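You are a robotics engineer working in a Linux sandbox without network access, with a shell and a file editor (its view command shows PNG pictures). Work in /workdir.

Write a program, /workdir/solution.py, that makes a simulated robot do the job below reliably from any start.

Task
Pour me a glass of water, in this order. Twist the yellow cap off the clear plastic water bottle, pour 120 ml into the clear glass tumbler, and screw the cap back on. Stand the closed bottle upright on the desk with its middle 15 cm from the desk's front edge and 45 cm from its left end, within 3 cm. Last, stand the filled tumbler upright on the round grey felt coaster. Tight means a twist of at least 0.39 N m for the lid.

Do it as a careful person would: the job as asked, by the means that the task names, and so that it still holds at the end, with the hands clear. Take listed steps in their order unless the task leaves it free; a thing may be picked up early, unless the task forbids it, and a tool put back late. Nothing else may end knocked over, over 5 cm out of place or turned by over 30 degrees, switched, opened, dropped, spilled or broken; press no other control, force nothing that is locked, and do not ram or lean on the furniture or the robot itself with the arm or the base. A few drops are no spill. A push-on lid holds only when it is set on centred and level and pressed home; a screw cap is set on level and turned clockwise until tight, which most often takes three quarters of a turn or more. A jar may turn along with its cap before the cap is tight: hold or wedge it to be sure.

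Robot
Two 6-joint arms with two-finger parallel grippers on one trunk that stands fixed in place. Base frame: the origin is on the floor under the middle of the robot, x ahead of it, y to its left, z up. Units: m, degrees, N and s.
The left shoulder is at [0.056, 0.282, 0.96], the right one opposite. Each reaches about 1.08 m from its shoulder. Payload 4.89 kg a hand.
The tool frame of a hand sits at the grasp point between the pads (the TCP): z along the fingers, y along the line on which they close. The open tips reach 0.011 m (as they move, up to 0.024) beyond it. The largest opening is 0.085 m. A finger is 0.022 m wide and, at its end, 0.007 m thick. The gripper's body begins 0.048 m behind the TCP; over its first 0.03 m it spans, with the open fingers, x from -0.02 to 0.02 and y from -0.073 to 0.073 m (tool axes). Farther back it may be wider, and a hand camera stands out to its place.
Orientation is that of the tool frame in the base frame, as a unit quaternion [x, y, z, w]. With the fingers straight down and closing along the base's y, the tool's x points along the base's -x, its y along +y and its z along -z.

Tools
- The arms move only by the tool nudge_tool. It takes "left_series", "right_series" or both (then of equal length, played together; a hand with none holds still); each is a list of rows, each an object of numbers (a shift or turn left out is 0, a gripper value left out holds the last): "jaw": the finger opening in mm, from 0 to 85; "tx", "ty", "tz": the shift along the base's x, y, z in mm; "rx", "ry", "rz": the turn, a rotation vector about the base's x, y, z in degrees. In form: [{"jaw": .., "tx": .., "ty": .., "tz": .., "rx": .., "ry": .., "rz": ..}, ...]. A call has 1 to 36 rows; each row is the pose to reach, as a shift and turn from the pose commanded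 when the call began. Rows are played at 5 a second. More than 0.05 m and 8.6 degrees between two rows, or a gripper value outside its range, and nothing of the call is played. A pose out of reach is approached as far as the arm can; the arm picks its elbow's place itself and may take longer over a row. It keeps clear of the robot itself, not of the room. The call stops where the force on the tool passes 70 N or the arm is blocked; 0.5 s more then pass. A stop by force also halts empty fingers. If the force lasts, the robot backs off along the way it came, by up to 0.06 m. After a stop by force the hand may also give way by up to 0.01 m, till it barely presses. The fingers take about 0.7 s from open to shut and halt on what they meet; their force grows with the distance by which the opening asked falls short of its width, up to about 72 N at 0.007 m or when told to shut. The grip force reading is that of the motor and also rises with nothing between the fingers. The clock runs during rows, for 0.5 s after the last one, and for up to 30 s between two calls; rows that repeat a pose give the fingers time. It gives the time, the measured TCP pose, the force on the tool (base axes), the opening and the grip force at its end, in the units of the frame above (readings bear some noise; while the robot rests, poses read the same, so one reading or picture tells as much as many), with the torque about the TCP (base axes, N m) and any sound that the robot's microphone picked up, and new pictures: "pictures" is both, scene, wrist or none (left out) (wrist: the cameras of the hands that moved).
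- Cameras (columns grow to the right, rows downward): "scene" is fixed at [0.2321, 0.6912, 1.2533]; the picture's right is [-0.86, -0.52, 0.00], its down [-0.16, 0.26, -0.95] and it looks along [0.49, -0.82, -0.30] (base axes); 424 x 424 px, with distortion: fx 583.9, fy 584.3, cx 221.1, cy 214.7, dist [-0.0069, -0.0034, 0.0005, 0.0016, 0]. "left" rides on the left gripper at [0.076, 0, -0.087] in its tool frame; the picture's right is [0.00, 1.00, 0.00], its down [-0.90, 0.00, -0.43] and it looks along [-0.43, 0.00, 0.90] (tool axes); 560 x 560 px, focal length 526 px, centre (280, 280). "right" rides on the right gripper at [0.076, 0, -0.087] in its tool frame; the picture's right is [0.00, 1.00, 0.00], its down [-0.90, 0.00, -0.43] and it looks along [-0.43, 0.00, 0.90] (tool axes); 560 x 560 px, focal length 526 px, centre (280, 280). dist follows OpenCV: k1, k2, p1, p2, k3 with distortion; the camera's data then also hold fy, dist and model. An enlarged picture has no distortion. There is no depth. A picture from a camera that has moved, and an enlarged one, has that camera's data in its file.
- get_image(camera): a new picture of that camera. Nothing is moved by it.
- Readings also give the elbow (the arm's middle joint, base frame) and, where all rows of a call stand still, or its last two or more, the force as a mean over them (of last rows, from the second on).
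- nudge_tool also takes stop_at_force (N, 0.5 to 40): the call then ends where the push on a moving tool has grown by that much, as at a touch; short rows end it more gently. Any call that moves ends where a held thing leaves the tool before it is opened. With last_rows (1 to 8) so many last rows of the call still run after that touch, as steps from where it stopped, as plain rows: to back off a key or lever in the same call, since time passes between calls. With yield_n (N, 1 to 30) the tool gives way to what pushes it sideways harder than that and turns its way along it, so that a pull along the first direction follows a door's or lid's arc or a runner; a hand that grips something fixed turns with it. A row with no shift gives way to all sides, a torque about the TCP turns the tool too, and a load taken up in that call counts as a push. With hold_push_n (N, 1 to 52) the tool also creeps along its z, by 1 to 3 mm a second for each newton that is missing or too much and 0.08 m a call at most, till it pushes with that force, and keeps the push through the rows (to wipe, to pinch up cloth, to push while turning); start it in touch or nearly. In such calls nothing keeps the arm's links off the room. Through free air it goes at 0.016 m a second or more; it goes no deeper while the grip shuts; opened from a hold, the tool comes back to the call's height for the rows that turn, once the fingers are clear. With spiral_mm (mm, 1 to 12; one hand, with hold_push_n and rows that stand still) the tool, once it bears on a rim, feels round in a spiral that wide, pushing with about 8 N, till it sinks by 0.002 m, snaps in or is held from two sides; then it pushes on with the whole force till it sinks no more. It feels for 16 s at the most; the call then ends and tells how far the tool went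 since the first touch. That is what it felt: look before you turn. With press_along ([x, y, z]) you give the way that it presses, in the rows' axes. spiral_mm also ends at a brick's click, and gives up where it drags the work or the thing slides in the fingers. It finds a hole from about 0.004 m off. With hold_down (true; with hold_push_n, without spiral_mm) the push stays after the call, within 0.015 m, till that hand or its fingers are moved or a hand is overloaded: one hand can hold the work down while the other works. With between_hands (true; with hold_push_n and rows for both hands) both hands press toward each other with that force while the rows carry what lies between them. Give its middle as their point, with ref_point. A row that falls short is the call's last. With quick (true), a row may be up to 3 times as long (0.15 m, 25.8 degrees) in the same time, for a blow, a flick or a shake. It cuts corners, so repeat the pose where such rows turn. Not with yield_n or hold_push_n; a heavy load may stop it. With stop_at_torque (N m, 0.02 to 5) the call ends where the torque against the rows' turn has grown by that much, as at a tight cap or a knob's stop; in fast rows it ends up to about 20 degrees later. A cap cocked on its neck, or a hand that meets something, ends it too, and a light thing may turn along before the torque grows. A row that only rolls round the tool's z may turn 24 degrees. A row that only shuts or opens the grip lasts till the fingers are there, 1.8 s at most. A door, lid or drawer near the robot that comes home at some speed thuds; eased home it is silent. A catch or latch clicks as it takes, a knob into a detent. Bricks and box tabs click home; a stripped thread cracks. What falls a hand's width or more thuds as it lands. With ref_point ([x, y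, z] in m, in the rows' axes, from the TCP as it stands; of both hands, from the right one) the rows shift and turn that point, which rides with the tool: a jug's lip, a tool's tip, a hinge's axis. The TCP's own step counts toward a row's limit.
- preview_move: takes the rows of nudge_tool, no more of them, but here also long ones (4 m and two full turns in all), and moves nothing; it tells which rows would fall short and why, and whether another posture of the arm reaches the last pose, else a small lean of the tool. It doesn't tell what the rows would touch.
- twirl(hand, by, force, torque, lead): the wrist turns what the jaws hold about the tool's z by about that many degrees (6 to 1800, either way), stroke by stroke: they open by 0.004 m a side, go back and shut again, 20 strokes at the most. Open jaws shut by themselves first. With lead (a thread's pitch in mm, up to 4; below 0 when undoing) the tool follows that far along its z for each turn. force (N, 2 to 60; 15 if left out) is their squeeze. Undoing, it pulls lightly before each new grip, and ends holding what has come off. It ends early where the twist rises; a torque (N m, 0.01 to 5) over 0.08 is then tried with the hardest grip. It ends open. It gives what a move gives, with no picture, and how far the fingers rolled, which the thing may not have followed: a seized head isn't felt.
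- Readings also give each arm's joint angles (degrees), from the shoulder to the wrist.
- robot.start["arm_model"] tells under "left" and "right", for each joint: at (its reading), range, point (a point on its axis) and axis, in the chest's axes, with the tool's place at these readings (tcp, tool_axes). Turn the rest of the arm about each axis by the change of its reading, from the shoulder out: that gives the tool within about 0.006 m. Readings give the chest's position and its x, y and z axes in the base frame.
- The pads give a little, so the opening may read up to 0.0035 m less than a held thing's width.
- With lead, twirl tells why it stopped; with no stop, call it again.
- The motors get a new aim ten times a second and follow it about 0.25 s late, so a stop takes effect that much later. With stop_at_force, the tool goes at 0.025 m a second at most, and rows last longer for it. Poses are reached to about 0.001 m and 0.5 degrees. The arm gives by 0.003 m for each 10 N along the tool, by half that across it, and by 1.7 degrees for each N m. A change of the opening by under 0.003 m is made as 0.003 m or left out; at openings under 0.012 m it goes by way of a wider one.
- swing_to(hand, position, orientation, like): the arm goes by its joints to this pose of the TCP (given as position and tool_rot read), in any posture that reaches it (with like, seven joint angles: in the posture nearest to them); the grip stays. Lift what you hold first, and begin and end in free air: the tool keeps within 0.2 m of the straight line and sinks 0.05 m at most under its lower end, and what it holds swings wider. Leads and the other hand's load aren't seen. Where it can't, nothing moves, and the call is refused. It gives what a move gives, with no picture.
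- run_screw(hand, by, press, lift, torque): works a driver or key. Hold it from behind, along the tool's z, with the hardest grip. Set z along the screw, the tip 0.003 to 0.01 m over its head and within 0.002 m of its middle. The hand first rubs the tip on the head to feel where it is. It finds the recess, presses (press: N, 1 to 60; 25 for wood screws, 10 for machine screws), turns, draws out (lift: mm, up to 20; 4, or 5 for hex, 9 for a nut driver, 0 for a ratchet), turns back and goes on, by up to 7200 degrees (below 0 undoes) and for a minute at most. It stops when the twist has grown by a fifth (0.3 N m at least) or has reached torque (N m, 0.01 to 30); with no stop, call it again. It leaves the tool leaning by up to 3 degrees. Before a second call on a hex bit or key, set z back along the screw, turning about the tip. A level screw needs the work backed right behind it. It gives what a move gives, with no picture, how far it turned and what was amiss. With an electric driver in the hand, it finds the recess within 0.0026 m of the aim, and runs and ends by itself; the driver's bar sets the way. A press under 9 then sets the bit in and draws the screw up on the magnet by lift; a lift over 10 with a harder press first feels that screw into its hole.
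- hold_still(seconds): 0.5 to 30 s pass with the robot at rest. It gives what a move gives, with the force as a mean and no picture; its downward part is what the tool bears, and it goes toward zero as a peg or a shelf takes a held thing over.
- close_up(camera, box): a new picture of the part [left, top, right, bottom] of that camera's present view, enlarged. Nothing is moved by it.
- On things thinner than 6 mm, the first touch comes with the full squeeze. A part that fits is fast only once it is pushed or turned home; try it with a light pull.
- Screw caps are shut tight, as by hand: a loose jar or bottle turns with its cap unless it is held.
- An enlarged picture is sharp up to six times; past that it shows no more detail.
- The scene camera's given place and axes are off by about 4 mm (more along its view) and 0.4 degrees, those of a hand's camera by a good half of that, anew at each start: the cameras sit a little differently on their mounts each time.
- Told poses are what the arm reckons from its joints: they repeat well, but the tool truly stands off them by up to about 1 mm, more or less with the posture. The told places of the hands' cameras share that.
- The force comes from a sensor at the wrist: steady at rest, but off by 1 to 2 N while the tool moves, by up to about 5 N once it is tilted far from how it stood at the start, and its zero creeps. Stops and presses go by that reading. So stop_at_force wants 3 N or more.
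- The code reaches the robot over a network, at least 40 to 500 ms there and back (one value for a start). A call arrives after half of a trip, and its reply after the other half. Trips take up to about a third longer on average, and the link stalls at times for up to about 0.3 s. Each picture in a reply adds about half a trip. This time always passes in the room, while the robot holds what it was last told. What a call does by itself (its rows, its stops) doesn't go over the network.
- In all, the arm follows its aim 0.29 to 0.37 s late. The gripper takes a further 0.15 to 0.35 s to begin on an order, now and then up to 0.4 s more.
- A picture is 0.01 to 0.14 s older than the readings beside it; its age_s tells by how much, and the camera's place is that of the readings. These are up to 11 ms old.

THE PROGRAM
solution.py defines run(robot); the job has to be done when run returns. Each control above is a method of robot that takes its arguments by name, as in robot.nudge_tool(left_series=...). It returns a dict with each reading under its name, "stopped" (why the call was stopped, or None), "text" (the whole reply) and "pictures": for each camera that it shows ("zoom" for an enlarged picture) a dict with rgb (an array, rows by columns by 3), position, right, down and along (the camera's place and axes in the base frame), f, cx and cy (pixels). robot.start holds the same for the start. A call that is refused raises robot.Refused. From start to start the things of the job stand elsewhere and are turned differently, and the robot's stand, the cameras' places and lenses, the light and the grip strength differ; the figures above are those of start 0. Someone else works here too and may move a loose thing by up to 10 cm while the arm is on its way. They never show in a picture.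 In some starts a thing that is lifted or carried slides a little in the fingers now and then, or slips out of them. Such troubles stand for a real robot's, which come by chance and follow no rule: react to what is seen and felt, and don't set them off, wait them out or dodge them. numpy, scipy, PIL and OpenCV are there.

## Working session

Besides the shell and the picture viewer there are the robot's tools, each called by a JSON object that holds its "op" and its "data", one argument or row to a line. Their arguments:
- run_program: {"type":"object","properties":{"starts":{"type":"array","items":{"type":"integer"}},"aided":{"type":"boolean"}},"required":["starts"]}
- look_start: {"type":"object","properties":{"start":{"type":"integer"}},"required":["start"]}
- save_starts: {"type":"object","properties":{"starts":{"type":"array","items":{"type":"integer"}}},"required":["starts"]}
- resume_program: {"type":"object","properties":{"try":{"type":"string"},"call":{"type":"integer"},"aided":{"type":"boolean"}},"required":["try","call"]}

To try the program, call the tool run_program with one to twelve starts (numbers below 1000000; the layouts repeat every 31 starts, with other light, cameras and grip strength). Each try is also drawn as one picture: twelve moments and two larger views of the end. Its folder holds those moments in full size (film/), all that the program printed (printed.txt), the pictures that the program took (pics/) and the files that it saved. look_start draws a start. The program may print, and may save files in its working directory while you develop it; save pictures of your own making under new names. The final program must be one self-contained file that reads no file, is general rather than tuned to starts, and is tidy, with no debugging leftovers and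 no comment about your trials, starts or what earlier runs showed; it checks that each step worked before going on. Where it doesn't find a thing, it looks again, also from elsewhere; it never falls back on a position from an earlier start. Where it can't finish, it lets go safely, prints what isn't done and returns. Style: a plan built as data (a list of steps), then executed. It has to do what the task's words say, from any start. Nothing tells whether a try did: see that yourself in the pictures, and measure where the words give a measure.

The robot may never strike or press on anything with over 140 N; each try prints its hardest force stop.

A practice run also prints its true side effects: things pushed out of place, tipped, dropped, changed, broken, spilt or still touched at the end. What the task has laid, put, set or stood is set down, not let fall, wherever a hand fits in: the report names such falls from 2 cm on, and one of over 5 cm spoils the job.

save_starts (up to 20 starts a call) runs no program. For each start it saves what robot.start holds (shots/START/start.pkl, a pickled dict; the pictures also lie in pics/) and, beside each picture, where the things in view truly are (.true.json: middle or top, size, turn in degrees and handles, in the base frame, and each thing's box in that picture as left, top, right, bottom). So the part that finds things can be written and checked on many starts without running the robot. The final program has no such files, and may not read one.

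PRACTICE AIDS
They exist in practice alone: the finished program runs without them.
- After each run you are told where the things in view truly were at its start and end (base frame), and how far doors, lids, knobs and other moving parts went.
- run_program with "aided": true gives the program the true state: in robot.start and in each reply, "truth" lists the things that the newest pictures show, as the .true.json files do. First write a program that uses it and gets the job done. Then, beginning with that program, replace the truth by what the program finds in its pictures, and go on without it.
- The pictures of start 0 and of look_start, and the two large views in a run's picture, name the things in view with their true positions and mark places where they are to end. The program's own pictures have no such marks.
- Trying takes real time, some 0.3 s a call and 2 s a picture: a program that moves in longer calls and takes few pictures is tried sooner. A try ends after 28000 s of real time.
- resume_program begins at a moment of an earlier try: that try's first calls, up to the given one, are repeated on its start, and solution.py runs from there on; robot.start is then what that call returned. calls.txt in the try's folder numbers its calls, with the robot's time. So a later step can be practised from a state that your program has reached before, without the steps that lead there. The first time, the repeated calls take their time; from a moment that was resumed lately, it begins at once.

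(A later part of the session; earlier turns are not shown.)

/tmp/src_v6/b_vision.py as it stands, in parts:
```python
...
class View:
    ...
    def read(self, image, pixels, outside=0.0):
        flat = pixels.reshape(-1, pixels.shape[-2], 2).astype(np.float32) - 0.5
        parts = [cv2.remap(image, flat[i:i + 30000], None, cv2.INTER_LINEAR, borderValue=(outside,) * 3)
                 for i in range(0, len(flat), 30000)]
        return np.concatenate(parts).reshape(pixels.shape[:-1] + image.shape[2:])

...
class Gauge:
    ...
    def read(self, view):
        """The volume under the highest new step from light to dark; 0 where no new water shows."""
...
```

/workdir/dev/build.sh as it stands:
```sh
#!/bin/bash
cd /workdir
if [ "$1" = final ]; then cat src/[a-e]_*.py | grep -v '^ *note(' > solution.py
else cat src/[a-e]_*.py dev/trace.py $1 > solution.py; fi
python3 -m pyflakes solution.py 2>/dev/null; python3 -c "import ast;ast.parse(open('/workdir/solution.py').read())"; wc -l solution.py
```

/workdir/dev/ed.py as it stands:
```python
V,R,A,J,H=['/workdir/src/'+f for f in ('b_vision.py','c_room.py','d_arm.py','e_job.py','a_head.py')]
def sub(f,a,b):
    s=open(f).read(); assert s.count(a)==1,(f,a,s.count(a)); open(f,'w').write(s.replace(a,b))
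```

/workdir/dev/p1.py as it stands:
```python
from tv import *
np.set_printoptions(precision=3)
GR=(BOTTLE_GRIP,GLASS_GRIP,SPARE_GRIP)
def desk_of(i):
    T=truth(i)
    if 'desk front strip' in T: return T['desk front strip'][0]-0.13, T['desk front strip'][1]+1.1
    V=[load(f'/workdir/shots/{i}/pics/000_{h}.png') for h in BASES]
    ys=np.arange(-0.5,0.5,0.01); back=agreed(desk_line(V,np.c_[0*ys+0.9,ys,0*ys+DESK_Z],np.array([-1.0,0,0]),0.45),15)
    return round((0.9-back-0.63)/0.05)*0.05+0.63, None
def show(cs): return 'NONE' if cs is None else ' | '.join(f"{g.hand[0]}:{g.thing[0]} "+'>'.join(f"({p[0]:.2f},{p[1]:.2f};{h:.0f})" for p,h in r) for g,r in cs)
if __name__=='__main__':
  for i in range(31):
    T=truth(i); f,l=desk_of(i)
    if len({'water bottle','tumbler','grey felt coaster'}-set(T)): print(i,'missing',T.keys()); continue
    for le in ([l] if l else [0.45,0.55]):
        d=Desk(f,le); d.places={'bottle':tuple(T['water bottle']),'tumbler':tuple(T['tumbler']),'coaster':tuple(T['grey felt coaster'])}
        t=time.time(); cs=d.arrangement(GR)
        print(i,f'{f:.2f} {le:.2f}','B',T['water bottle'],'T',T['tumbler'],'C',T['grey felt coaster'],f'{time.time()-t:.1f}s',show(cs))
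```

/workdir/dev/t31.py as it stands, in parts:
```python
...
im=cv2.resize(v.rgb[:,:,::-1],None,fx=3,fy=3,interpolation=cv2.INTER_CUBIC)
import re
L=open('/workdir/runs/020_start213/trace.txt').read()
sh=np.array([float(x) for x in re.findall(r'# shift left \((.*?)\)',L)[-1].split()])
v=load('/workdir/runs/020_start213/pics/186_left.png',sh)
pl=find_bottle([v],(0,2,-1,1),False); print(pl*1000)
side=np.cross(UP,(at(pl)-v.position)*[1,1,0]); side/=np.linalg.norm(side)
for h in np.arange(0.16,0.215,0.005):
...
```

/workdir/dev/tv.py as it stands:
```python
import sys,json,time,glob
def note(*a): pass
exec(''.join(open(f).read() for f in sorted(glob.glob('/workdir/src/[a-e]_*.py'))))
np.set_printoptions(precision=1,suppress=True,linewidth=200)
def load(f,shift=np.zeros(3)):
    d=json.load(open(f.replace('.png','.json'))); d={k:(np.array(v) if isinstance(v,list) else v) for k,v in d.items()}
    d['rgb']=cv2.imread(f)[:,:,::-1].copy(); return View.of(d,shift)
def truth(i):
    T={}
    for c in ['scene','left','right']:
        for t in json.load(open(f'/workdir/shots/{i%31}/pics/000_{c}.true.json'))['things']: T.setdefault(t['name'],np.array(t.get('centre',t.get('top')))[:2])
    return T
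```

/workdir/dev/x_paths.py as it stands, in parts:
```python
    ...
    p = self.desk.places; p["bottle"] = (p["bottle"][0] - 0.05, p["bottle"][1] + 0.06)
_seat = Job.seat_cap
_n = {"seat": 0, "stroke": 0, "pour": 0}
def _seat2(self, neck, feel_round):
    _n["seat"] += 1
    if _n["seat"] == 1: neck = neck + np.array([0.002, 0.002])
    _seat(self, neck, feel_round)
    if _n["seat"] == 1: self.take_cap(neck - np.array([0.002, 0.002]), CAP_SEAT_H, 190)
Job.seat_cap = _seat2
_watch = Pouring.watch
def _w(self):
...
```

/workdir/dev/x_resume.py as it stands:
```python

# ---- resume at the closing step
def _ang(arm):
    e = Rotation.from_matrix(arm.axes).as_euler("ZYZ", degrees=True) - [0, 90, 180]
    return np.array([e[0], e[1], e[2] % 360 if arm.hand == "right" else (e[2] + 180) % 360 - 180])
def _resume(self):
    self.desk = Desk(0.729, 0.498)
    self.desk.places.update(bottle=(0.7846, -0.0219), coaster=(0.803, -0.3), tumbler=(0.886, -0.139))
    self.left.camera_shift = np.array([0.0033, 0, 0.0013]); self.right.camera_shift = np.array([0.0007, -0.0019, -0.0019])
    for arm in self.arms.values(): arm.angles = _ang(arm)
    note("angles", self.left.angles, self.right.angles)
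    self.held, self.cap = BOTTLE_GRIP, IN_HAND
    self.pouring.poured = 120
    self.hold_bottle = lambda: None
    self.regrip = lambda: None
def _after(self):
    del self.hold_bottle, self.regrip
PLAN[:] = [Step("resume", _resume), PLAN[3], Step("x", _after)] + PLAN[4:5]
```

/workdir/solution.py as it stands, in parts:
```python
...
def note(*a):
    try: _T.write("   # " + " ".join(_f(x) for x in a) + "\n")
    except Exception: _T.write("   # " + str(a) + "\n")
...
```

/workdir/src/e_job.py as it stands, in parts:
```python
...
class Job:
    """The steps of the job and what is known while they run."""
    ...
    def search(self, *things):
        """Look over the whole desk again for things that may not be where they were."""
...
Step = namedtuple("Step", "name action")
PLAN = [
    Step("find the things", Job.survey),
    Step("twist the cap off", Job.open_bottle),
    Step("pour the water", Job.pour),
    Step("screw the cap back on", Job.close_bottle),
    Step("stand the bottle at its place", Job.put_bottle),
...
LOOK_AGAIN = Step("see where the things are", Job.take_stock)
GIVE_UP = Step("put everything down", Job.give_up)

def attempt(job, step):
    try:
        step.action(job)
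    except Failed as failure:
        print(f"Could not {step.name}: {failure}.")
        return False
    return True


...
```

```bash
cd /workdir; python3 - <<'E'
s=open('dev/x_resume.py').read()
s=s[:s.index('    self.hold_bottle = lambda')]
open('dev/x_base.py','w').write(s)
open('dev/x_r1.py','w').write(s+'''
_seat = Job.seat_cap
_n = [0]
def _seat2(self, neck, feel_round):
    _n[0] += 1
    return _seat(self, neck + (np.array([0.002, 0.002]) if _n[0] == 1 else 0), feel_round)
Job.seat_cap = _seat2
PLAN[:] = [Step("resume", _resume), LOOK_AGAIN, PLAN[3]] + PLAN[4:5]
''')
open('dev/x_r2.py','w').write(s+'''
PLAN[:] = [Step("resume", _resume), GIVE_UP]
''')
E
dev/build.sh dev/x_r1.py
```

```text
1491 solution.py
```

{"op": "resume_program", "data": {
  "try": "020_start213",
  "call": 240,
  "aided": true
}}

```text
start 213: the program ran to its end; ended at 459 s after 65 calls; force stops 0; side effects: none; picture: runs/022_start213/film.png
truly, at the start (base frame, m): water bottle middle [0.915, 0.338, 0.856], turned 27.0 degrees; tumbler middle [0.965, -0.178, 0.796], turned 91.0 degrees; desk front strip top [0.86, -0.6, 0.75], turned -90.0 degrees; grey felt coaster middle [0.807, -0.3, 0.752], turned 144.0 degrees; lid middle [0.915, 0.338, 0.96], turned 27.0 degrees
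truly, at the end (base frame, m): water bottle middle [0.878, 0.049, 0.856], turned 20.0 degrees; tumbler middle [0.891, -0.139, 0.796], turned 95.0 degrees; desk front strip top [0.86, -0.6, 0.75], turned -90.0 degrees; grey felt coaster middle [0.807, -0.3, 0.752], turned 144.0 degrees
truly, parts that move: remote battery cover slides from 0 (shut) to 50 (open) mm: 0 at the start, 0 to 0 on the way, 0 at the end; remote sleep button slides from 0 (shut) to 2 (open) mm: -0 at the start, -0 to -0 on the way, -0 at the end; remote timer button slides from 0 (shut) to 2 (open) mm: -0 at the start, -0 to -0 on the way, -0 at the end; remote fan button slides from 0 (shut) to 2 (open) mm: -0 at the start, -0 to -0 on the way, -0 at the end; remote swing button slides from 0 (shut) to 2 (open) mm: -0 at the start, -0 to -0 on the way, -0 at the end; remote plus button slides from 0 (shut) to 2 (open) mm: -0 at the start, -0 to -0 on the way, -0 at the end; remote minus button slides from 0 (shut) to 2 (open) mm: -0 at the start, -0 to -0 on the way, -0 at the end
Done.
```

```bash
cd /workdir; grep -v "T grey\|T tumbler" runs/022_start213/trace.txt | sed -n '28,120p' | cut -c1-200; dev/build.sh dev/x_r2.py
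```

```text
   # found bottle (0.7867 -0.0227)
18 t=362.5 [82] nudge  l n=6  p=[0.7191, 0.0192, 0.8999] j6=0.0 w=0.0849 F=[-4.1, -2.5, 3.2] M=[0.28, 0.41, 0.73]
19 t=None [84] get_i {'camera': 'left'}
   # found bottle (0.7869 -0.0225)
20 t=363.9 [87] nudge  l n=3  p=[0.7871, -0.0222, 0.8995] j6=0.1 w=0.0849 F=[-3.3, -2.6, 4.1] M=[0.36, 0.52, 0.66]
21 t=None [89] get_i {'camera': 'left'}
   # found bottle None
22 t=365.2 [91] nudge  l n=2  p=[0.787, -0.0218, 0.9254] j6=0.0 w=0.0849 F=[-2.9, -3.1, 3.0] M=[0.27, 0.38, 0.68]
23 t=None [92] get_i {'camera': 'left'}
24 t=366.4 [94] nudge  l n=2  p=[0.7869, -0.0228, 0.8988] j6=0.0 w=0.0849 F=[-3.3, -3.0, 3.5] M=[0.31, 0.44, 0.72]
   # found bottle (0.7859 -0.0222)
25 t=367.5 [97] nudge  l n=2  p=[0.7859, -0.0224, 0.9003] j6=0.0 w=0.0849 F=[-2.8, -3.0, 3.5] M=[0.31, 0.44, 0.67]
26 t=370.8 [102] nudge {'stop_at_force': 6.0} l n=13  p=[0.7858, -0.0223, 0.8398] j6=0.0 w=0.0849 F=[-3.1, -2.3, 3.3] M=[0.29, 0.42, 0.61]
27 t=373.2 [107] nudge  l n=2 55.7 p=[0.7859, -0.0221, 0.8399] j6=0.1 w=0.0612 F=[-3.4, -2.0, 3.5] M=[0.28, 0.46, 0.67]
28 t=374.9 [110] nudge  l n=2 85.0 p=[0.7859, -0.0221, 0.8399] j6=0.1 w=0.0849 F=[-3.2, -2.5, 3.6] M=[0.31, 0.45, 0.64]
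29 t=377.2 [116] nudge  l n=2 55.7 p=[0.7859, -0.022, 0.8399] j6=0.1 w=0.0612 F=[-3.2, -2.6, 3.6] M=[0.31, 0.45, 0.68]
30 t=381.3 [128] nudge  r n=17  p=[0.7982, -0.0597, 1.06] j6=87.1 w=0.0299 F=[-0.7, 0.3, -1.2] M=[-0.05, -0.11, 0.02]
31 t=382.6 [131] nudge  r n=3  p=[0.7991, -0.0601, 1.06] j6=87.6 w=0.0299 F=[-0.4, -0.1, -0.8] M=[0.01, -0.06, 0.01]
32 t=383.8 [135] nudge  r n=2  p=[0.7988, -0.0589, 1.0352] j6=87.3 w=0.0299 F=[-0.2, 0.2, -0.5] M=[-0.03, -0.03, 0.01]
33 t=None [137] get_i {'camera': 'right'}
      T lid [0.799, -0.058, 1.047] tilt 1 yaw 83.0 z [1.04, 1.054]
34 t=386.0 [145] nudge  r n=6  p=[0.7989, -0.0589, 1.0348] j6=-12.9 w=0.0299 F=[-0.1, 0.2, -0.8] M=[-0.04, -0.02, 0.01]
35 t=387.7 [150] nudge  r n=5  p=[0.799, -0.0591, 1.0353] j6=-92.5 w=0.0299 F=[-0.6, 0.2, -0.8] M=[-0.03, -0.1, 0.0]
36 t=389.1 [155] nudge  r n=3  p=[0.7723, 0.0158, 1.035] j6=-87.4 w=0.0299 F=[-0.8, 0.1, -1.0] M=[-0.01, -0.13, -0.01]
37 t=None [157] get_i {'camera': 'right'}
      T water bottle [0.784, -0.021, 0.857] tilt 0 yaw 13.0 z [0.75, 0.963]
      T lid [0.772, 0.016, 1.047] tilt 1 yaw -96.0 z [1.04, 1.054]
   # neck ((0.7838 -0.0203) (0.7846 -0.0235))
38 t=391.1 [162] nudge  r n=6  p=[0.7722, 0.0157, 1.0348] j6=-165.0 w=0.0299 F=[-0.3, 0.0, -1.4] M=[0.01, -0.05, 0.01]
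39 t=392.4 [166] nudge  r n=3  p=[0.7868, -0.0197, 1.0007] j6=-168.2 w=0.0299 F=[-0.1, 0.5, -0.5] M=[-0.07, -0.01, 0.01]
40 t=None [168] get_i {'camera': 'right'}
      T water bottle [0.784, -0.021, 0.856] tilt 0 yaw 13.0 z [0.75, 0.963]
      T lid [0.787, -0.019, 1.012] tilt 1 yaw -18.0 z [1.006, 1.019]
   # patch (((0.0221) 0.0002) ((-0.0476) 0.0015))
   # cap slid 0.0221
41 t=396.6 [178] nudge {'stop_at_force': 5.0} r n=18  p=[0.7866, -0.0206, 0.9574] j6=-168.2 w=0.0299 F=[0.4, -0.2, 0.4] M=[-0.05, -0.01, 0.02] STOP stopped in row 17 (right hand): the force on the too
   # touch 0.0045
42 t=413.9 [234] nudge {'hold_push_n': 8, 'spiral_mm': 5} r n=5  p=[0.7826, -0.0186, 0.9533] j6=-167.2 w=0.0299 F=[0.7, -7.3, 9.7] M=[-0.29, -0.14, 0.0]
   # seat 0.0004 (-0.0036 0.0013)
43 t=416.4 [241] nudge  r n=2 49.2 p=[0.7835, -0.0198, 0.9531] j6=-167.3 w=0.0492 F=[0.0, 0.2, -0.6] M=[-0.03, -0.02, 0.0]
44 t=417.6 [244] nudge  r n=2  p=[0.7805, -0.0139, 0.9485] j6=-168.4 w=0.0492 F=[0.2, 0.3, -0.2] M=[-0.02, 0.01, 0.01]
45 t=418.9 [247] nudge  r n=3  p=[0.7807, -0.0142, 0.9487] j6=-167.6 w=0.0492 F=[-0.1, 0.1, -0.8] M=[-0.02, -0.04, 0.01]
46 t=420.8 [252] nudge {'stop_at_force': 6.0} r n=6  p=[0.7829, -0.0191, 0.9748] j6=-167.9 w=0.0492 F=[-0.4, 0.1, -0.9] M=[-0.02, -0.06, 0.0]
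47 t=423.1 [257] nudge  r n=2 23.7 p=[0.7826, -0.0198, 0.9755] j6=-167.9 w=0.0308 F=[-0.3, -2.6, 1.4] M=[-0.12, -0.07, 0.0]
48 t=424.2 [261] hold_ {'seconds': 0.5} L[-3.94, -0.07, 3.56] R[-0.34, -2.54, 1.5]
49 t=429.5 [278] nudge {'stop_at_torque': 0.2, 'hold_push_n': 5} r n=23  p=[0.7839, -0.02, 0.9736] j6=-9.1 w=0.0308 F=[1.8, -3.3, 5.8] M=[-0.18, -0.15, 0.04]
50 t=433.2 [290] nudge {'stop_at_torque': 0.2, 'hold_push_n': 5} r n=23  p=[0.7828, -0.0211, 0.9726] j6=84.2 w=0.0308 F=[0.5, 0.0, -0.7] M=[-0.06, -0.07, -0.34] STOP stopped in row 16 (right hand): th
51 t=434.1 [293] nudge  r n=1  p=[0.7829, -0.0211, 0.9726] j6=85.7 w=0.0308 F=[-0.1, -0.5, -0.7] M=[-0.2, -0.15, 0.25]
52 t=435.0 [296] nudge  r n=1  p=[0.7833, -0.0214, 0.9725] j6=89.5 w=0.0308 F=[0.5, -0.6, -1.0] M=[-0.36, -0.32, 0.45]
53 t=435.9 [298] nudge  r n=1  p=[0.7831, -0.021, 0.9725] j6=92.4 w=0.0313 F=[1.6, -1.2, -0.5] M=[-0.29, -0.52, 0.53]
54 t=436.8 [302] nudge  r n=1  p=[0.7828, -0.0204, 0.9724] j6=95.7 w=0.0313 F=[0.6, -1.2, -0.6] M=[-0.14, -0.46, 0.57]
   # tight 275.8323 (0.0000 0.2400 0.4400 0.5200 0.5600) 0.2224
55 t=438.7 [307] nudge  r n=2 85.0 p=[0.7829, -0.0206, 0.9724] j6=96.6 w=0.0849 F=[-0.3, 0.4, -0.7] M=[-0.07, -0.04, 0.0]
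56 t=440.2 [311] nudge  r n=4  p=[0.7825, -0.021, 1.0602] j6=95.8 w=0.0849 F=[-0.3, 0.0, -0.9] M=[-0.02, -0.05, -0.02]
57 t=444.6 [322] nudge  r n=18  p=[0.4995, -0.3291, 1.1494] j6=-5.8 w=0.0849 F=[0.0, 0.4, -0.6] M=[-0.06, -0.01, 0.01]
   # plan ((l:bottle (((0.7843 -0.0217) -31.3755) ((0.8790 0.0480) -24.4281))))
58 t=445.9 [325] nudge  l n=3  p=[0.7848, -0.0209, 0.8599] j6=0.3 w=0.0612 F=[-3.4, -3.2, -0.3] M=[0.26, 0.39, 0.72]
59 t=448.4 [332] nudge  l n=9  p=[0.8793, 0.0476, 0.8595] j6=-0.3 w=0.0612 F=[-3.9, -3.1, 0.3] M=[0.26, 0.48, 0.71]
   # load 3.3000
60 t=450.8 [338] nudge {'stop_at_force': 3.0} l n=11  p=[0.8798, 0.0474, 0.8401] j6=-0.3 w=0.0612 F=[-3.9, -3.4, 1.6] M=[0.27, 0.52, 0.78] STOP stopped in row 9 (left hand): the force on the tool chan
   # set down 0.0001
   # plan ()
61 t=452.3 [342] nudge  l n=2 85.0 p=[0.8798, 0.0474, 0.8401] j6=-0.3 w=0.0851 F=[-4.2, -2.9, 4.0] M=[0.3, 0.53, 0.71]
62 t=454.2 [346] nudge  l n=6  p=[0.8067, 0.0805, 0.9] j6=0.2 w=0.0851 F=[-3.5, -2.9, 3.9] M=[0.28, 0.51, 0.67]
63 t=None [347] get_i {'camera': 'left'}
      T water bottle [0.878, 0.049, 0.856] tilt 0 yaw 20.0 z [0.75, 0.963]
      T lid [0.878, 0.049, 0.96] tilt 0 yaw 88.0 z [0.954, 0.967]
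   # found bottle (0.8812 0.0470)
64 t=456.7 [352] nudge  l n=8  p=[0.7248, 0.1179, 1.0604] j6=-4.1 w=0.0851 F=[-3.7, -3.1, 2.8] M=[0.31, 0.24, 0.67]
65 t=459.4 [357] nudge  l n=10  p=[0.4999, 0.33, 1.1494] j6=-10.2 w=0.0851 F=[-2.8, -3.5, 1.8] M=[0.27, 0.04, 0.54]
PRINT Done.
1485 solution.py
```

{"op": "resume_program", "data": {
  "try": "020_start213",
  "call": 240,
  "aided": true
}}

```text
start 213: the program ran to its end; ended at 356 s after 10 calls; force stops 0; side effects: none; picture: runs/023_start213/film.png
truly, at the start (base frame, m): water bottle middle [0.915, 0.338, 0.856], turned 27.0 degrees; tumbler middle [0.965, -0.178, 0.796], turned 91.0 degrees; desk front strip top [0.86, -0.6, 0.75], turned -90.0 degrees; grey felt coaster middle [0.807, -0.3, 0.752], turned 144.0 degrees; lid middle [0.915, 0.338, 0.96], turned 27.0 degrees
truly, at the end (base frame, m): water bottle middle [0.784, -0.021, 0.856], turned 13.0 degrees; tumbler middle [0.891, -0.139, 0.796], turned 95.0 degrees; desk front strip top [0.86, -0.6, 0.75], turned -90.0 degrees; grey felt coaster middle [0.807, -0.3, 0.752], turned 144.0 degrees
truly, parts that move: remote battery cover slides from 0 (shut) to 50 (open) mm: 0 at the start, 0 to 0 on the way, 0 at the end; remote sleep button slides from 0 (shut) to 2 (open) mm: -0 at the start, -0 to -0 on the way, -0 at the end; remote timer button slides from 0 (shut) to 2 (open) mm: -0 at the start, -0 to -0 on the way, -0 at the end; remote swing button slides from 0 (shut) to 2 (open) mm: -0 at the start, -0 to -0 on the way, -0 at the end; remote fan button slides from 0 (shut) to 2 (open) mm: -0 at the start, -0 to -0 on the way, -0 at the end; remote minus button slides from 0 (shut) to 2 (open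) mm: -0 at the start, -0 to -0 on the way, -0 at the end; remote plus button slides from 0 (shut) to 2 (open) mm: -0 at the start, -0 to -0 on the way, -0 at the end
Done.
```

```bash
cd /workdir; cut -c1-200 runs/023_start213/trace.txt; ls runs/023_start213
```

```text
   # angles (-31.1783 -0.0436 -0.1561) (63.1030 23.6179 275.4263)
1 t=328.5 [3] nudge  l n=2 85.0 p=[0.7832, -0.0201, 0.8403] j6=0.3 w=0.0849 F=[-3.7, -2.8, 3.4] M=[0.3, 0.43, 0.71]
2 t=331.8 [11] nudge  l n=13  p=[0.638, 0.0679, 1.0597] j6=-4.3 w=0.0849 F=[-2.9, -2.5, 3.0] M=[0.35, 0.26, 0.59]
3 t=334.3 [16] nudge  l n=9  p=[0.5003, 0.33, 1.1494] j6=-10.2 w=0.0849 F=[-2.5, -3.2, 1.9] M=[0.24, 0.1, 0.49]
4 t=338.4 [26] nudge  r n=17  p=[0.6564, -0.3158, 1.1066] j6=8.9 w=0.0304 F=[1.1, 1.5, -2.0] M=[-0.15, -0.03, -0.07]
5 t=342.6 [34] nudge  r n=17  p=[0.4999, -0.3297, 1.1496] j6=-6.0 w=0.0304 F=[0.3, 0.2, -0.7] M=[-0.02, 0.05, 0.0]
6 t=346.6 [42] nudge  r n=17  p=[0.7846, -0.1798, 0.8] j6=0.2 w=0.0299 F=[-0.4, 0.2, -0.3] M=[-0.02, -0.06, 0.01]
7 t=349.6 [47] nudge {'stop_at_force': 4.0} r n=12  p=[0.7834, -0.1803, 0.7728] j6=-0.2 w=0.0299 F=[-0.2, 0.1, 0.0] M=[-0.01, -0.05, 0.01] STOP stopped in row 12 (right hand): the force on the tool ch
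8 t=351.1 [50] nudge  r n=2 49.2 p=[0.7834, -0.1803, 0.7728] j6=-0.2 w=0.0492 F=[-0.2, 0.3, -0.5] M=[-0.05, -0.04, 0.02]
9 t=353.6 [53] nudge  r n=9  p=[0.7835, -0.18, 1.0598] j6=-0.3 w=0.0492 F=[0.0, 0.2, -0.8] M=[-0.03, 0.0, -0.01]
10 t=356.3 [57] nudge  r n=10  p=[0.5, -0.3301, 1.1501] j6=-5.8 w=0.0492 F=[-0.2, 0.0, -0.8] M=[0.0, -0.03, -0.01]
PRINT Done.
calls.txt
film
film.png
printed.txt
solution.py
trace.txt
```

View /workdir/runs/023_start213/film.png

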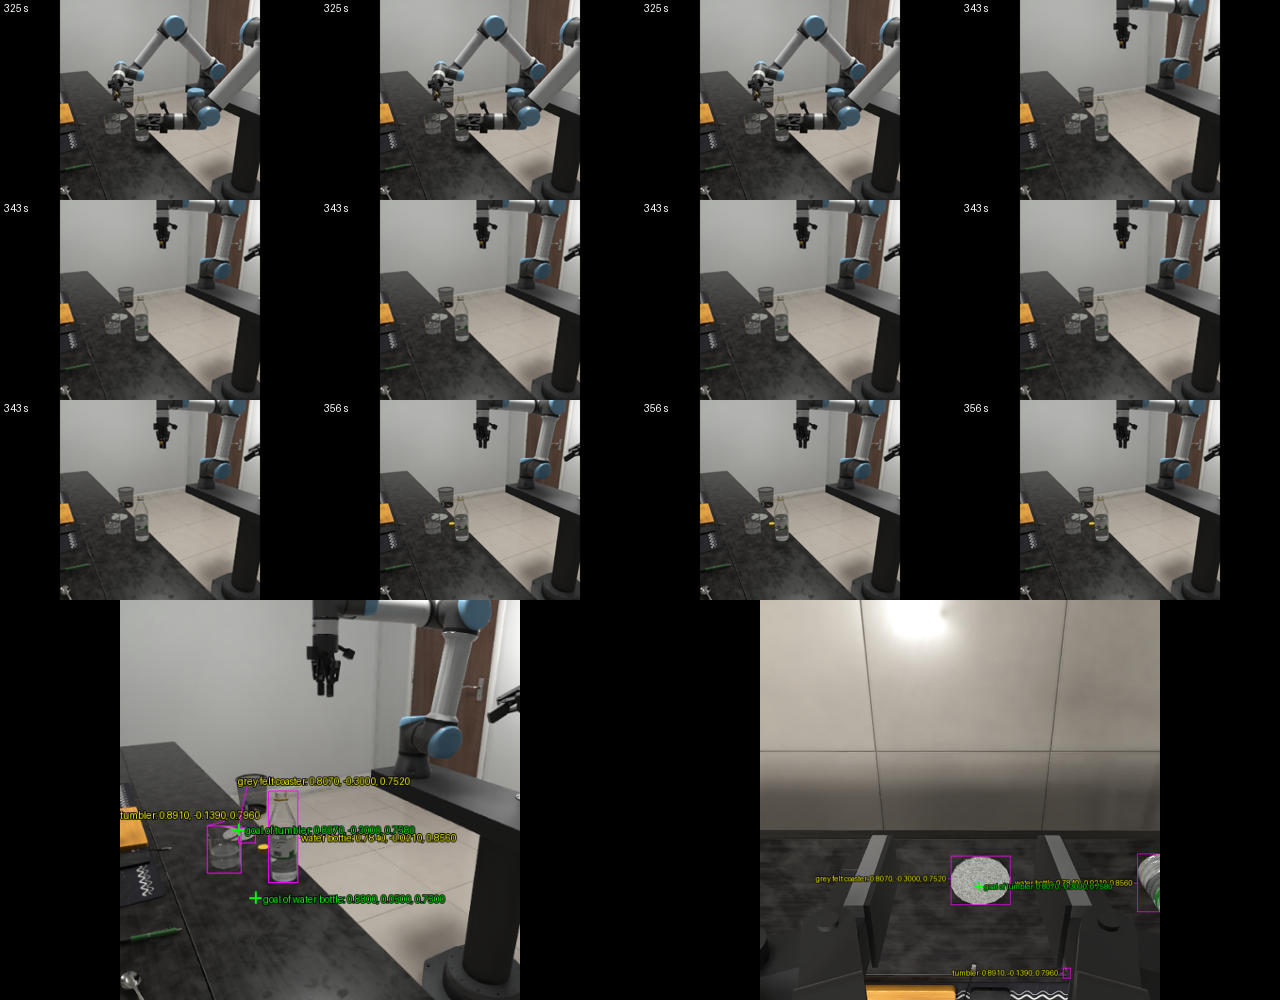

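```bash
cd /workdir; dev/build.sh; cd dev; (time python3 mock.py $(seq 0 30)) 2>&1 | grep -v "^The tumbler holds" | awk '/^Done/{d++;next}{print}END{print d" done"}' | cut -c1-150
```

```text
1470 solution.py
0 t 296 vol 120 turn 253.97314292493132 [ 0. -0.] [-0.001 -0.001] {'left': None, 'right': None}
1 t 322 vol 120 turn 253.92150790500693 [0. 0.] [0.001 0.001] {'left': None, 'right': None}
Traceback (most recent call last):
  File "/workdir/dev/mock.py", line 62, in <module>
    for i in map(int,sys.argv[1:]): go(i)
                                    ~~^^^
  File "/workdir/dev/mock.py", line 7, in go
    T=p1.truth(i); f,l=p1.desk_of(i); l=l or le or 0.5
                       ~~~~~~~~~~^^^
  File "/workdir/dev/p1.py", line 8, in desk_of
    ys=np.arange(-0.5,0.5,0.01); back=agreed(desk_line(V,np.c_[0*ys+0.9,ys,0*ys+DESK_Z],np.array([-1.0,0,0]),0.45),15)
                                      ^^^^^^
NameError: name 'agreed' is not defined

real	0m2.249s
user	0m2.293s
sys	0m0.073s
2 done
```

```bash
cd /workdir; dev/build.sh final; awk 'length>120{print FILENAME": "FNR}' solution.py; grep -n "note\|open(\|truth\|debug\|TODO" solution.py; grep -n "^ *#" solution.py; sed -n '/def find_neck/,/# -- pouring/p' solution.py
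```

```text
1408 solution.py
930:        """Look for a thing in these views, within reach of where it was; notes its place if found."""
16:# What is asked for.
21:# The things; heights count from each thing's foot.
36:# The arms. A pose is x, y, z, heading, dip and roll; at roll 0 the camera is on top.
49:# The right hand's heights on the shut cap, on the cap just set on, and with its fingertips on the bottle's shoulder.
53:# The rounds of looks over the desk: each hand's poses, and how well the tumbler's faint outline has to fit by then.
61:# A grip's approach lists how far back, how high and how dipped the hand is at each look.
75:# ---------------------------------------------------------------- geometry
134:# ---------------------------------------------------------------- seeing
476:# ---------------------------------------------------------------- finding room
718:# ---------------------------------------------------------------- the arms
901:# ---------------------------------------------------------------- the job
917:    # -- looking
998:    # -- carrying
1159:    # -- the cap
1304:    # -- pouring
1335:    # -- serving
1355:    # -- mishaps
    def find_neck(self, rolls):
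        """The place of the neck from two opposite views, in which the camera's errors cancel."""
        station = self.left.pose[:2]
        area = (station[0] - 0.03, station[0] + 0.03, station[1] - 0.03, station[1] + 0.03)
        self.right.rise()
        self.right.move(cap_pose(station, TRAVEL, rolls[0], 0.04))
        for extra in (0, 45, -45):
            found = []
            for roll in np.add(rolls, extra):
                self.right.roll(roll)
                self.right.move(cap_pose(station, 0.285, roll, 0.04))
                found.append(find_bottle([self.right.look()], area, self.cap == ON_BOTTLE))
            if all(place is not None for place in found) and apart(*found) < 0.01:
                return np.mean(found, 0)
        raise Failed("the bottle's neck was not found")

    def check_cap(self):
        """How far the cap has slid into the right hand; notices if it has left the hand."""
        if not self.right.grips(CAP_WIDTH):
            self.cap = DROPPED
            raise Failed("the cap slipped out of the hand")
        slid = cap_slide(self.right.look().in_tool(self.right.camera_shift))
        return slid or 0.0

    def take_cap(self, neck, height, roll):
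        """Grip the cap anew, with the hand at this height and roll."""
        self.right.jaw(CAP_WIDTH + 0.018)
        self.cap = ON_BOTTLE
        self.right.move(cap_pose(neck, self.right.height, self.right.pose[5]))
        self.right.roll(roll)
        if self.right.feel(cap_pose(neck, height, roll), 6.0, 0.005):
            raise Failed("the fingers met something beside the cap")
        self.right.jaw(CAP_WIDTH - SQUEEZE)
        if not self.right.grips(CAP_WIDTH):
            raise Failed("the cap was not between the fingers")

    def turn_cap(self, to, swing, **options):
        """Roll the hand that holds the cap, following the thread; tells whether it was stopped."""
        pose = self.right.pose
        aim = raised(np.r_[pose[:5], to], -THREAD_PITCH * (to - pose[5]) / 360)
        return bool(self.right.follow([aim], 0.01, swing, settle=False, **options))

    def cap_lifts(self):
        """Pull lightly at the cap; it is either lifted off or left where its thread holds it."""
        pose = self.right.pose
        held_back = self.right.feel(raised(pose, 0.016), 6.0, 0.003)
        if held_back:
            self.right.feel(pose, 6.0, 0.003)
        self.cap = ON_BOTTLE if held_back else IN_HAND
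        return not held_back

    def open_bottle(self):
        if self.cap != ON_BOTTLE:
            return
        self.hold_bottle()
        self.regrip()
        self.right.jaw(OPEN)
        neck = self.find_neck((90, 270))
        self.right.move(cap_pose(neck, 0.26, 270))
        height = CAP_GRIP_H
        for _ in range(4):
            self.take_cap(neck, height, LAST_ROLL)
            self.turn_cap(LAST_ROLL - 30, 5.0)
            self.turn_cap(FIRST_ROLL, 18.0)
            if self.cap_lifts():
                self.right.rise()
                self.check_cap()
                return
            height = CAP_SEAT_H
        raise Failed("the cap did not come off")

    def seat_cap(self, neck, feel_round):
        """Set the held cap on the neck; where it or a finger bears on the rim, feel round. Tells whether it sank.

        A cap that has slid so deep that the fingertips come near the bottle's shoulder is then gripped anew."""
        self.right.roll(FIRST_ROLL)
        self.right.move(cap_pose(neck, CAP_SEAT_H + 0.025, FIRST_ROLL))
        seat = max(CAP_SEAT_H - self.check_cap(), SHOULDER_H)
        for _ in range(3):
            self.right.feel(cap_pose(neck, seat - 0.005, FIRST_ROLL), 5.0, 0.003)
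            if self.right.height < seat + 0.009:
                break
        for spirals in range(3):
            if self.right.height > seat + 0.003 or (feel_round and not spirals):
                self.right.play([{}] * 5, hold_push_n=8, spiral_mm=5)
        sunk = self.right.height <= seat + 0.003
        if not sunk:
            self.right.rise()
        elif seat < SHOULDER_H + 0.006:
            self.take_cap(self.right.pose[:2], CAP_SEAT_H, FIRST_ROLL)
        return sunk

    def screw_stroke(self):
        """Turn the cap on as far as the wrist goes, the last degrees by feel; tells whether it is tight."""
        self.right.wait(0.5)
        slack = self.right["moment"][2]
        while (self.right.pose[5] < LAST_ROLL - 24
               and self.turn_cap(LAST_ROLL - 18, 7.0, stop_at_torque=0.2, hold_push_n=5)):
            twists = [0.0]
            while len(twists) <= 6 and twists[-1] < TIGHT_NM + 0.16:
                self.turn_cap(self.right.pose[5] + 3, 3.0)
                twists.append(self.right["moment"][2] - slack)
            if twists[-1] >= TIGHT_NM + 0.16 or min(twists[-3:]) > TIGHT_NM + 0.04:
                return True
        return False

    def close_bottle(self):
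        self.open_bottle()
        if self.cap == DROPPED:
            raise Failed("the cap is not in the hand")
        self.hold_bottle()
        self.regrip()
        for attempt in range(4):
            if self.seat_cap(self.find_neck((270, 90)), feel_round=attempt > 0):
                tight = self.screw_stroke()
                if tight or not self.cap_lifts():
                    break
        else:
            raise Failed("the cap did not catch the thread")
        self.cap = ON_BOTTLE
        if tight and self.right.pose[5] - FIRST_ROLL < 150:
            raise Failed("the cap jammed early and may sit cocked")
        for _ in range(3):
            if not tight:
                self.take_cap(self.right.pose[:2], CAP_GRIP_H, FIRST_ROLL)
                tight = self.screw_stroke()
        if not tight:
            raise Failed("the cap did not get tight")
        self.right.jaw(OPEN)
        self.rest("right")

    def lay_cap_down(self):
        """Lay the held cap on a free spot of the desk."""
        way = self.desk.way_to_lay_cap()
        if way is None:
            raise Failed("there is no free spot for the cap")
        self.right.rise()
        self.right.move(*way)
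        self.right.feel(raised(way[-1], -0.035), 4.0, 0.003)
        self.right.jaw(CAP_WIDTH + 0.018)
        self.cap = DROPPED
        self.rest("right")

    # -- pouring
```

```bash
cd /workdir; sed -n 1,16p dev/p1.py | cut -c1-260; grep -h "# desk" runs/01[678]*/trace.txt | head -3
```

```text
from tv import *
np.set_printoptions(precision=3)
GR=(BOTTLE_GRIP,GLASS_GRIP,SPARE_GRIP)
def desk_of(i):
    T=truth(i)
    if 'desk front strip' in T: return T['desk front strip'][0]-0.13, T['desk front strip'][1]+1.1
    V=[load(f'/workdir/shots/{i}/pics/000_{h}.png') for h in BASES]
    ys=np.arange(-0.5,0.5,0.01); back=agreed(desk_line(V,np.c_[0*ys+0.9,ys,0*ys+DESK_Z],np.array([-1.0,0,0]),0.45),15)
    return round((0.9-back-0.63)/0.05)*0.05+0.63, None
def show(cs): return 'NONE' if cs is None else ' | '.join(f"{g.hand[0]}:{g.thing[0]} "+'>'.join(f"({p[0]:.2f},{p[1]:.2f};{h:.0f})" for p,h in r) for g,r in cs)
if __name__=='__main__':
  for i in range(31):
    T=truth(i); f,l=desk_of(i)
    if len({'water bottle','tumbler','grey felt coaster'}-set(T)): print(i,'missing',T.keys()); continue
    for le in ([l] if l else [0.45,0.55]):
        d=Desk(f,le); d.places={'bottle':tuple(T['water bottle']),'tumbler':tuple(T['tumbler']),'coaster':tuple(T['grey felt coaster'])}
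   # desk (0.6770 0.5000)
   # desk (0.6830 0.4520)
   # desk (0.6830 0.4980)
```

```bash
cd /workdir/dev; python3 - <<'E'
from ed import *
s=open('p1.py').read()
a=s.index("    V=[load("); b=s.index("def show")
s=s[:a]+'''    import re
    for t in sorted(glob.glob('/workdir/runs/0*_start*/trace.txt'),reverse=True):
        m=re.findall(r'# desk \\((\\S+) (\\S+)\\)',open(t).read())
        if m and int(re.search(r'start(\\d+)',t)[1])%31==i: return round((float(m[-1][0])-0.63)/0.05)*0.05+0.63, round(float(m[-1][1])/0.05)*0.05
    return min((0.63,0.68,0.73),key=lambda f:abs(T['grey felt coaster'][0]-f-0.11)), None
'''+s[b:]
open('p1.py','w').write(s)
s=open(J).read()
s=s.replace("def attempt(job, step):","def succeeds(job, step):").replace("attempt(job, ","succeeds(job, ")
open(J,'w').write(s)
E
tail -22 ../src/e_job.py; cd ..; dev/build.sh; cd dev; python3 mock.py $(seq 0 30) 2>&1 | grep -v "^The tumbler holds" | awk '/^Done/{d++;next}{print}END{print d" done"}' | cut -c1-110
```

```text
]
LOOK_AGAIN = Step("see where the things are", Job.take_stock)
GIVE_UP = Step("put everything down", Job.give_up)


def succeeds(job, step):
    try:
        step.action(job)
    except Failed as failure:
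        print(f"Could not {step.name}: {failure}.")
        return False
    return True


def run(robot):
    job = Job(robot)
    for index, step in enumerate(PLAN):
        if not (succeeds(job, step) or any(succeeds(job, LOOK_AGAIN) and succeeds(job, step) for _ in range(3))):
            succeeds(job, GIVE_UP)
            print("Not done: " + "; ".join(left.name for left in PLAN[index:]) + ".")
            return
    print("Done.")
1470 solution.py
0 t 294 vol 121 turn 253.88446488668635 [-0. -0.] [-0.002  0.002] {'left': None, 'right': None}
1 t 303 vol 121 turn 253.9406170073185 [-0.  0.] [0.001 0.001] {'left': None, 'right': None}
2 t 320 vol 120 turn 254.03778908565056 [-0. -0.] [-0.  0.] {'left': None, 'right': None}
3 t 300 vol 120 turn 253.9607762224227 [-0. -0.] [-0.001 -0.001] {'left': None, 'right': None}
4 t 319 vol 120 turn 253.97213238293037 [-0. -0.] [ 0.    -0.002] {'left': None, 'right': None}
5 t 294 vol 120 turn 253.89445036236953 [0. 0.] [-0.001 -0.001] {'left': None, 'right': None}
6 t 293 vol 120 turn 253.9994542728361 [ 0. -0.] [ 0.    -0.001] {'left': None, 'right': None}
7 t 304 vol 120 turn 254.00410486667553 [ 0. -0.] [-0.    -0.001] {'left': None, 'right': None}
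8 t 297 vol 120 turn 253.91503392529253 [ 0. -0.] [ 0.002 -0.001] {'left': None, 'right': None}
9 t 305 vol 120 turn 253.9246397330524 [ 0. -0.] [0.    0.001] {'left': None, 'right': None}
10 t 303 vol 120 turn 253.87262991521865 [0. 0.] [ 0.001 -0.   ] {'left': None, 'right': None}
11 t 321 vol 120 turn 253.89812066025772 [0. 0.] [-0.  0.] {'left': None, 'right': None}
12 t 318 vol 120 turn 253.92739497344581 [-0. -0.] [ 0.001 -0.001] {'left': None, 'right': None}
13 t 299 vol 120 turn 253.90927622715043 [0. 0.] [-0.     0.001] {'left': None, 'right': None}
14 t 296 vol 120 turn 253.93870683840555 [-0.  0.] [ 0.    -0.001] {'left': None, 'right': None}
15 t 321 vol 120 turn 253.9296964473966 [-0. -0.] [-0.001 -0.001] {'left': None, 'right': None}
16 t 300 vol 120 turn 253.94930560390702 [ 0. -0.] [-0.  0.] {'left': None, 'right': None}
17 t 348 vol 120 turn 253.87036424637415 [-0. -0.] [ 0.001 -0.   ] {'left': None, 'right': None}
18 t 297 vol 120 turn 254.00633310404805 [0. 0.] [-0.001  0.001] {'left': None, 'right': None}
19 t 320 vol 120 turn 253.93623222624976 [-0. -0.] [-0.001 -0.001] {'left': None, 'right': None}
20 t 318 vol 120 turn 253.8725020770247 [ 0. -0.] [-0.001 -0.001] {'left': None, 'right': None}
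21 t 302 vol 120 turn 254.03539448865504 [-0. -0.] [-0.001  0.   ] {'left': None, 'right': None}
22 t 300 vol 120 turn 253.92655324969985 [-0.  0.] [-0.001 -0.   ] {'left': None, 'right': None}
23 t 322 vol 120 turn 254.0204772102698 [ 0. -0.] [-0.002  0.   ] {'left': None, 'right': None}
24 t 350 vol 120 turn 254.01224078113074 [ 0. -0.] [0.    0.001] {'left': None, 'right': None}
25 t 303 vol 120 turn 253.98357252953483 [-0.  0.] [ 0.001 -0.002] {'left': None, 'right': None}
26 t 302 vol 121 turn 253.95213956594185 [-0.  0.] [-0.001 -0.002] {'left': None, 'right': None}
27 t 305 vol 120 turn 253.9744536744893 [ 0. -0.] [ 0.001 -0.   ] {'left': None, 'right': None}
28 t 298 vol 120 turn 253.9318752577456 [-0. -0.] [ 0.001 -0.001] {'left': None, 'right': None}
29 t 316 vol 120 turn 253.92203672779118 [-0. -0.] [0.    0.001] {'left': None, 'right': None}
30 t 321 vol 120 turn 253.88972618307528 [0. 0.] [0.002 0.001] {'left': None, 'right': None}
31 done
```

```bash
cd /workdir; dev/build.sh final; cp solution.py /tmp/final_v7.py; cp -r src /tmp/src_v7; awk 'length>120{print FNR}' solution.py; grep -c "note(" solution.py; md5sum solution.py
```

```text
1408 solution.py
0
f8ddb189fd700c13f0892c5e0e3b8139  solution.py
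```

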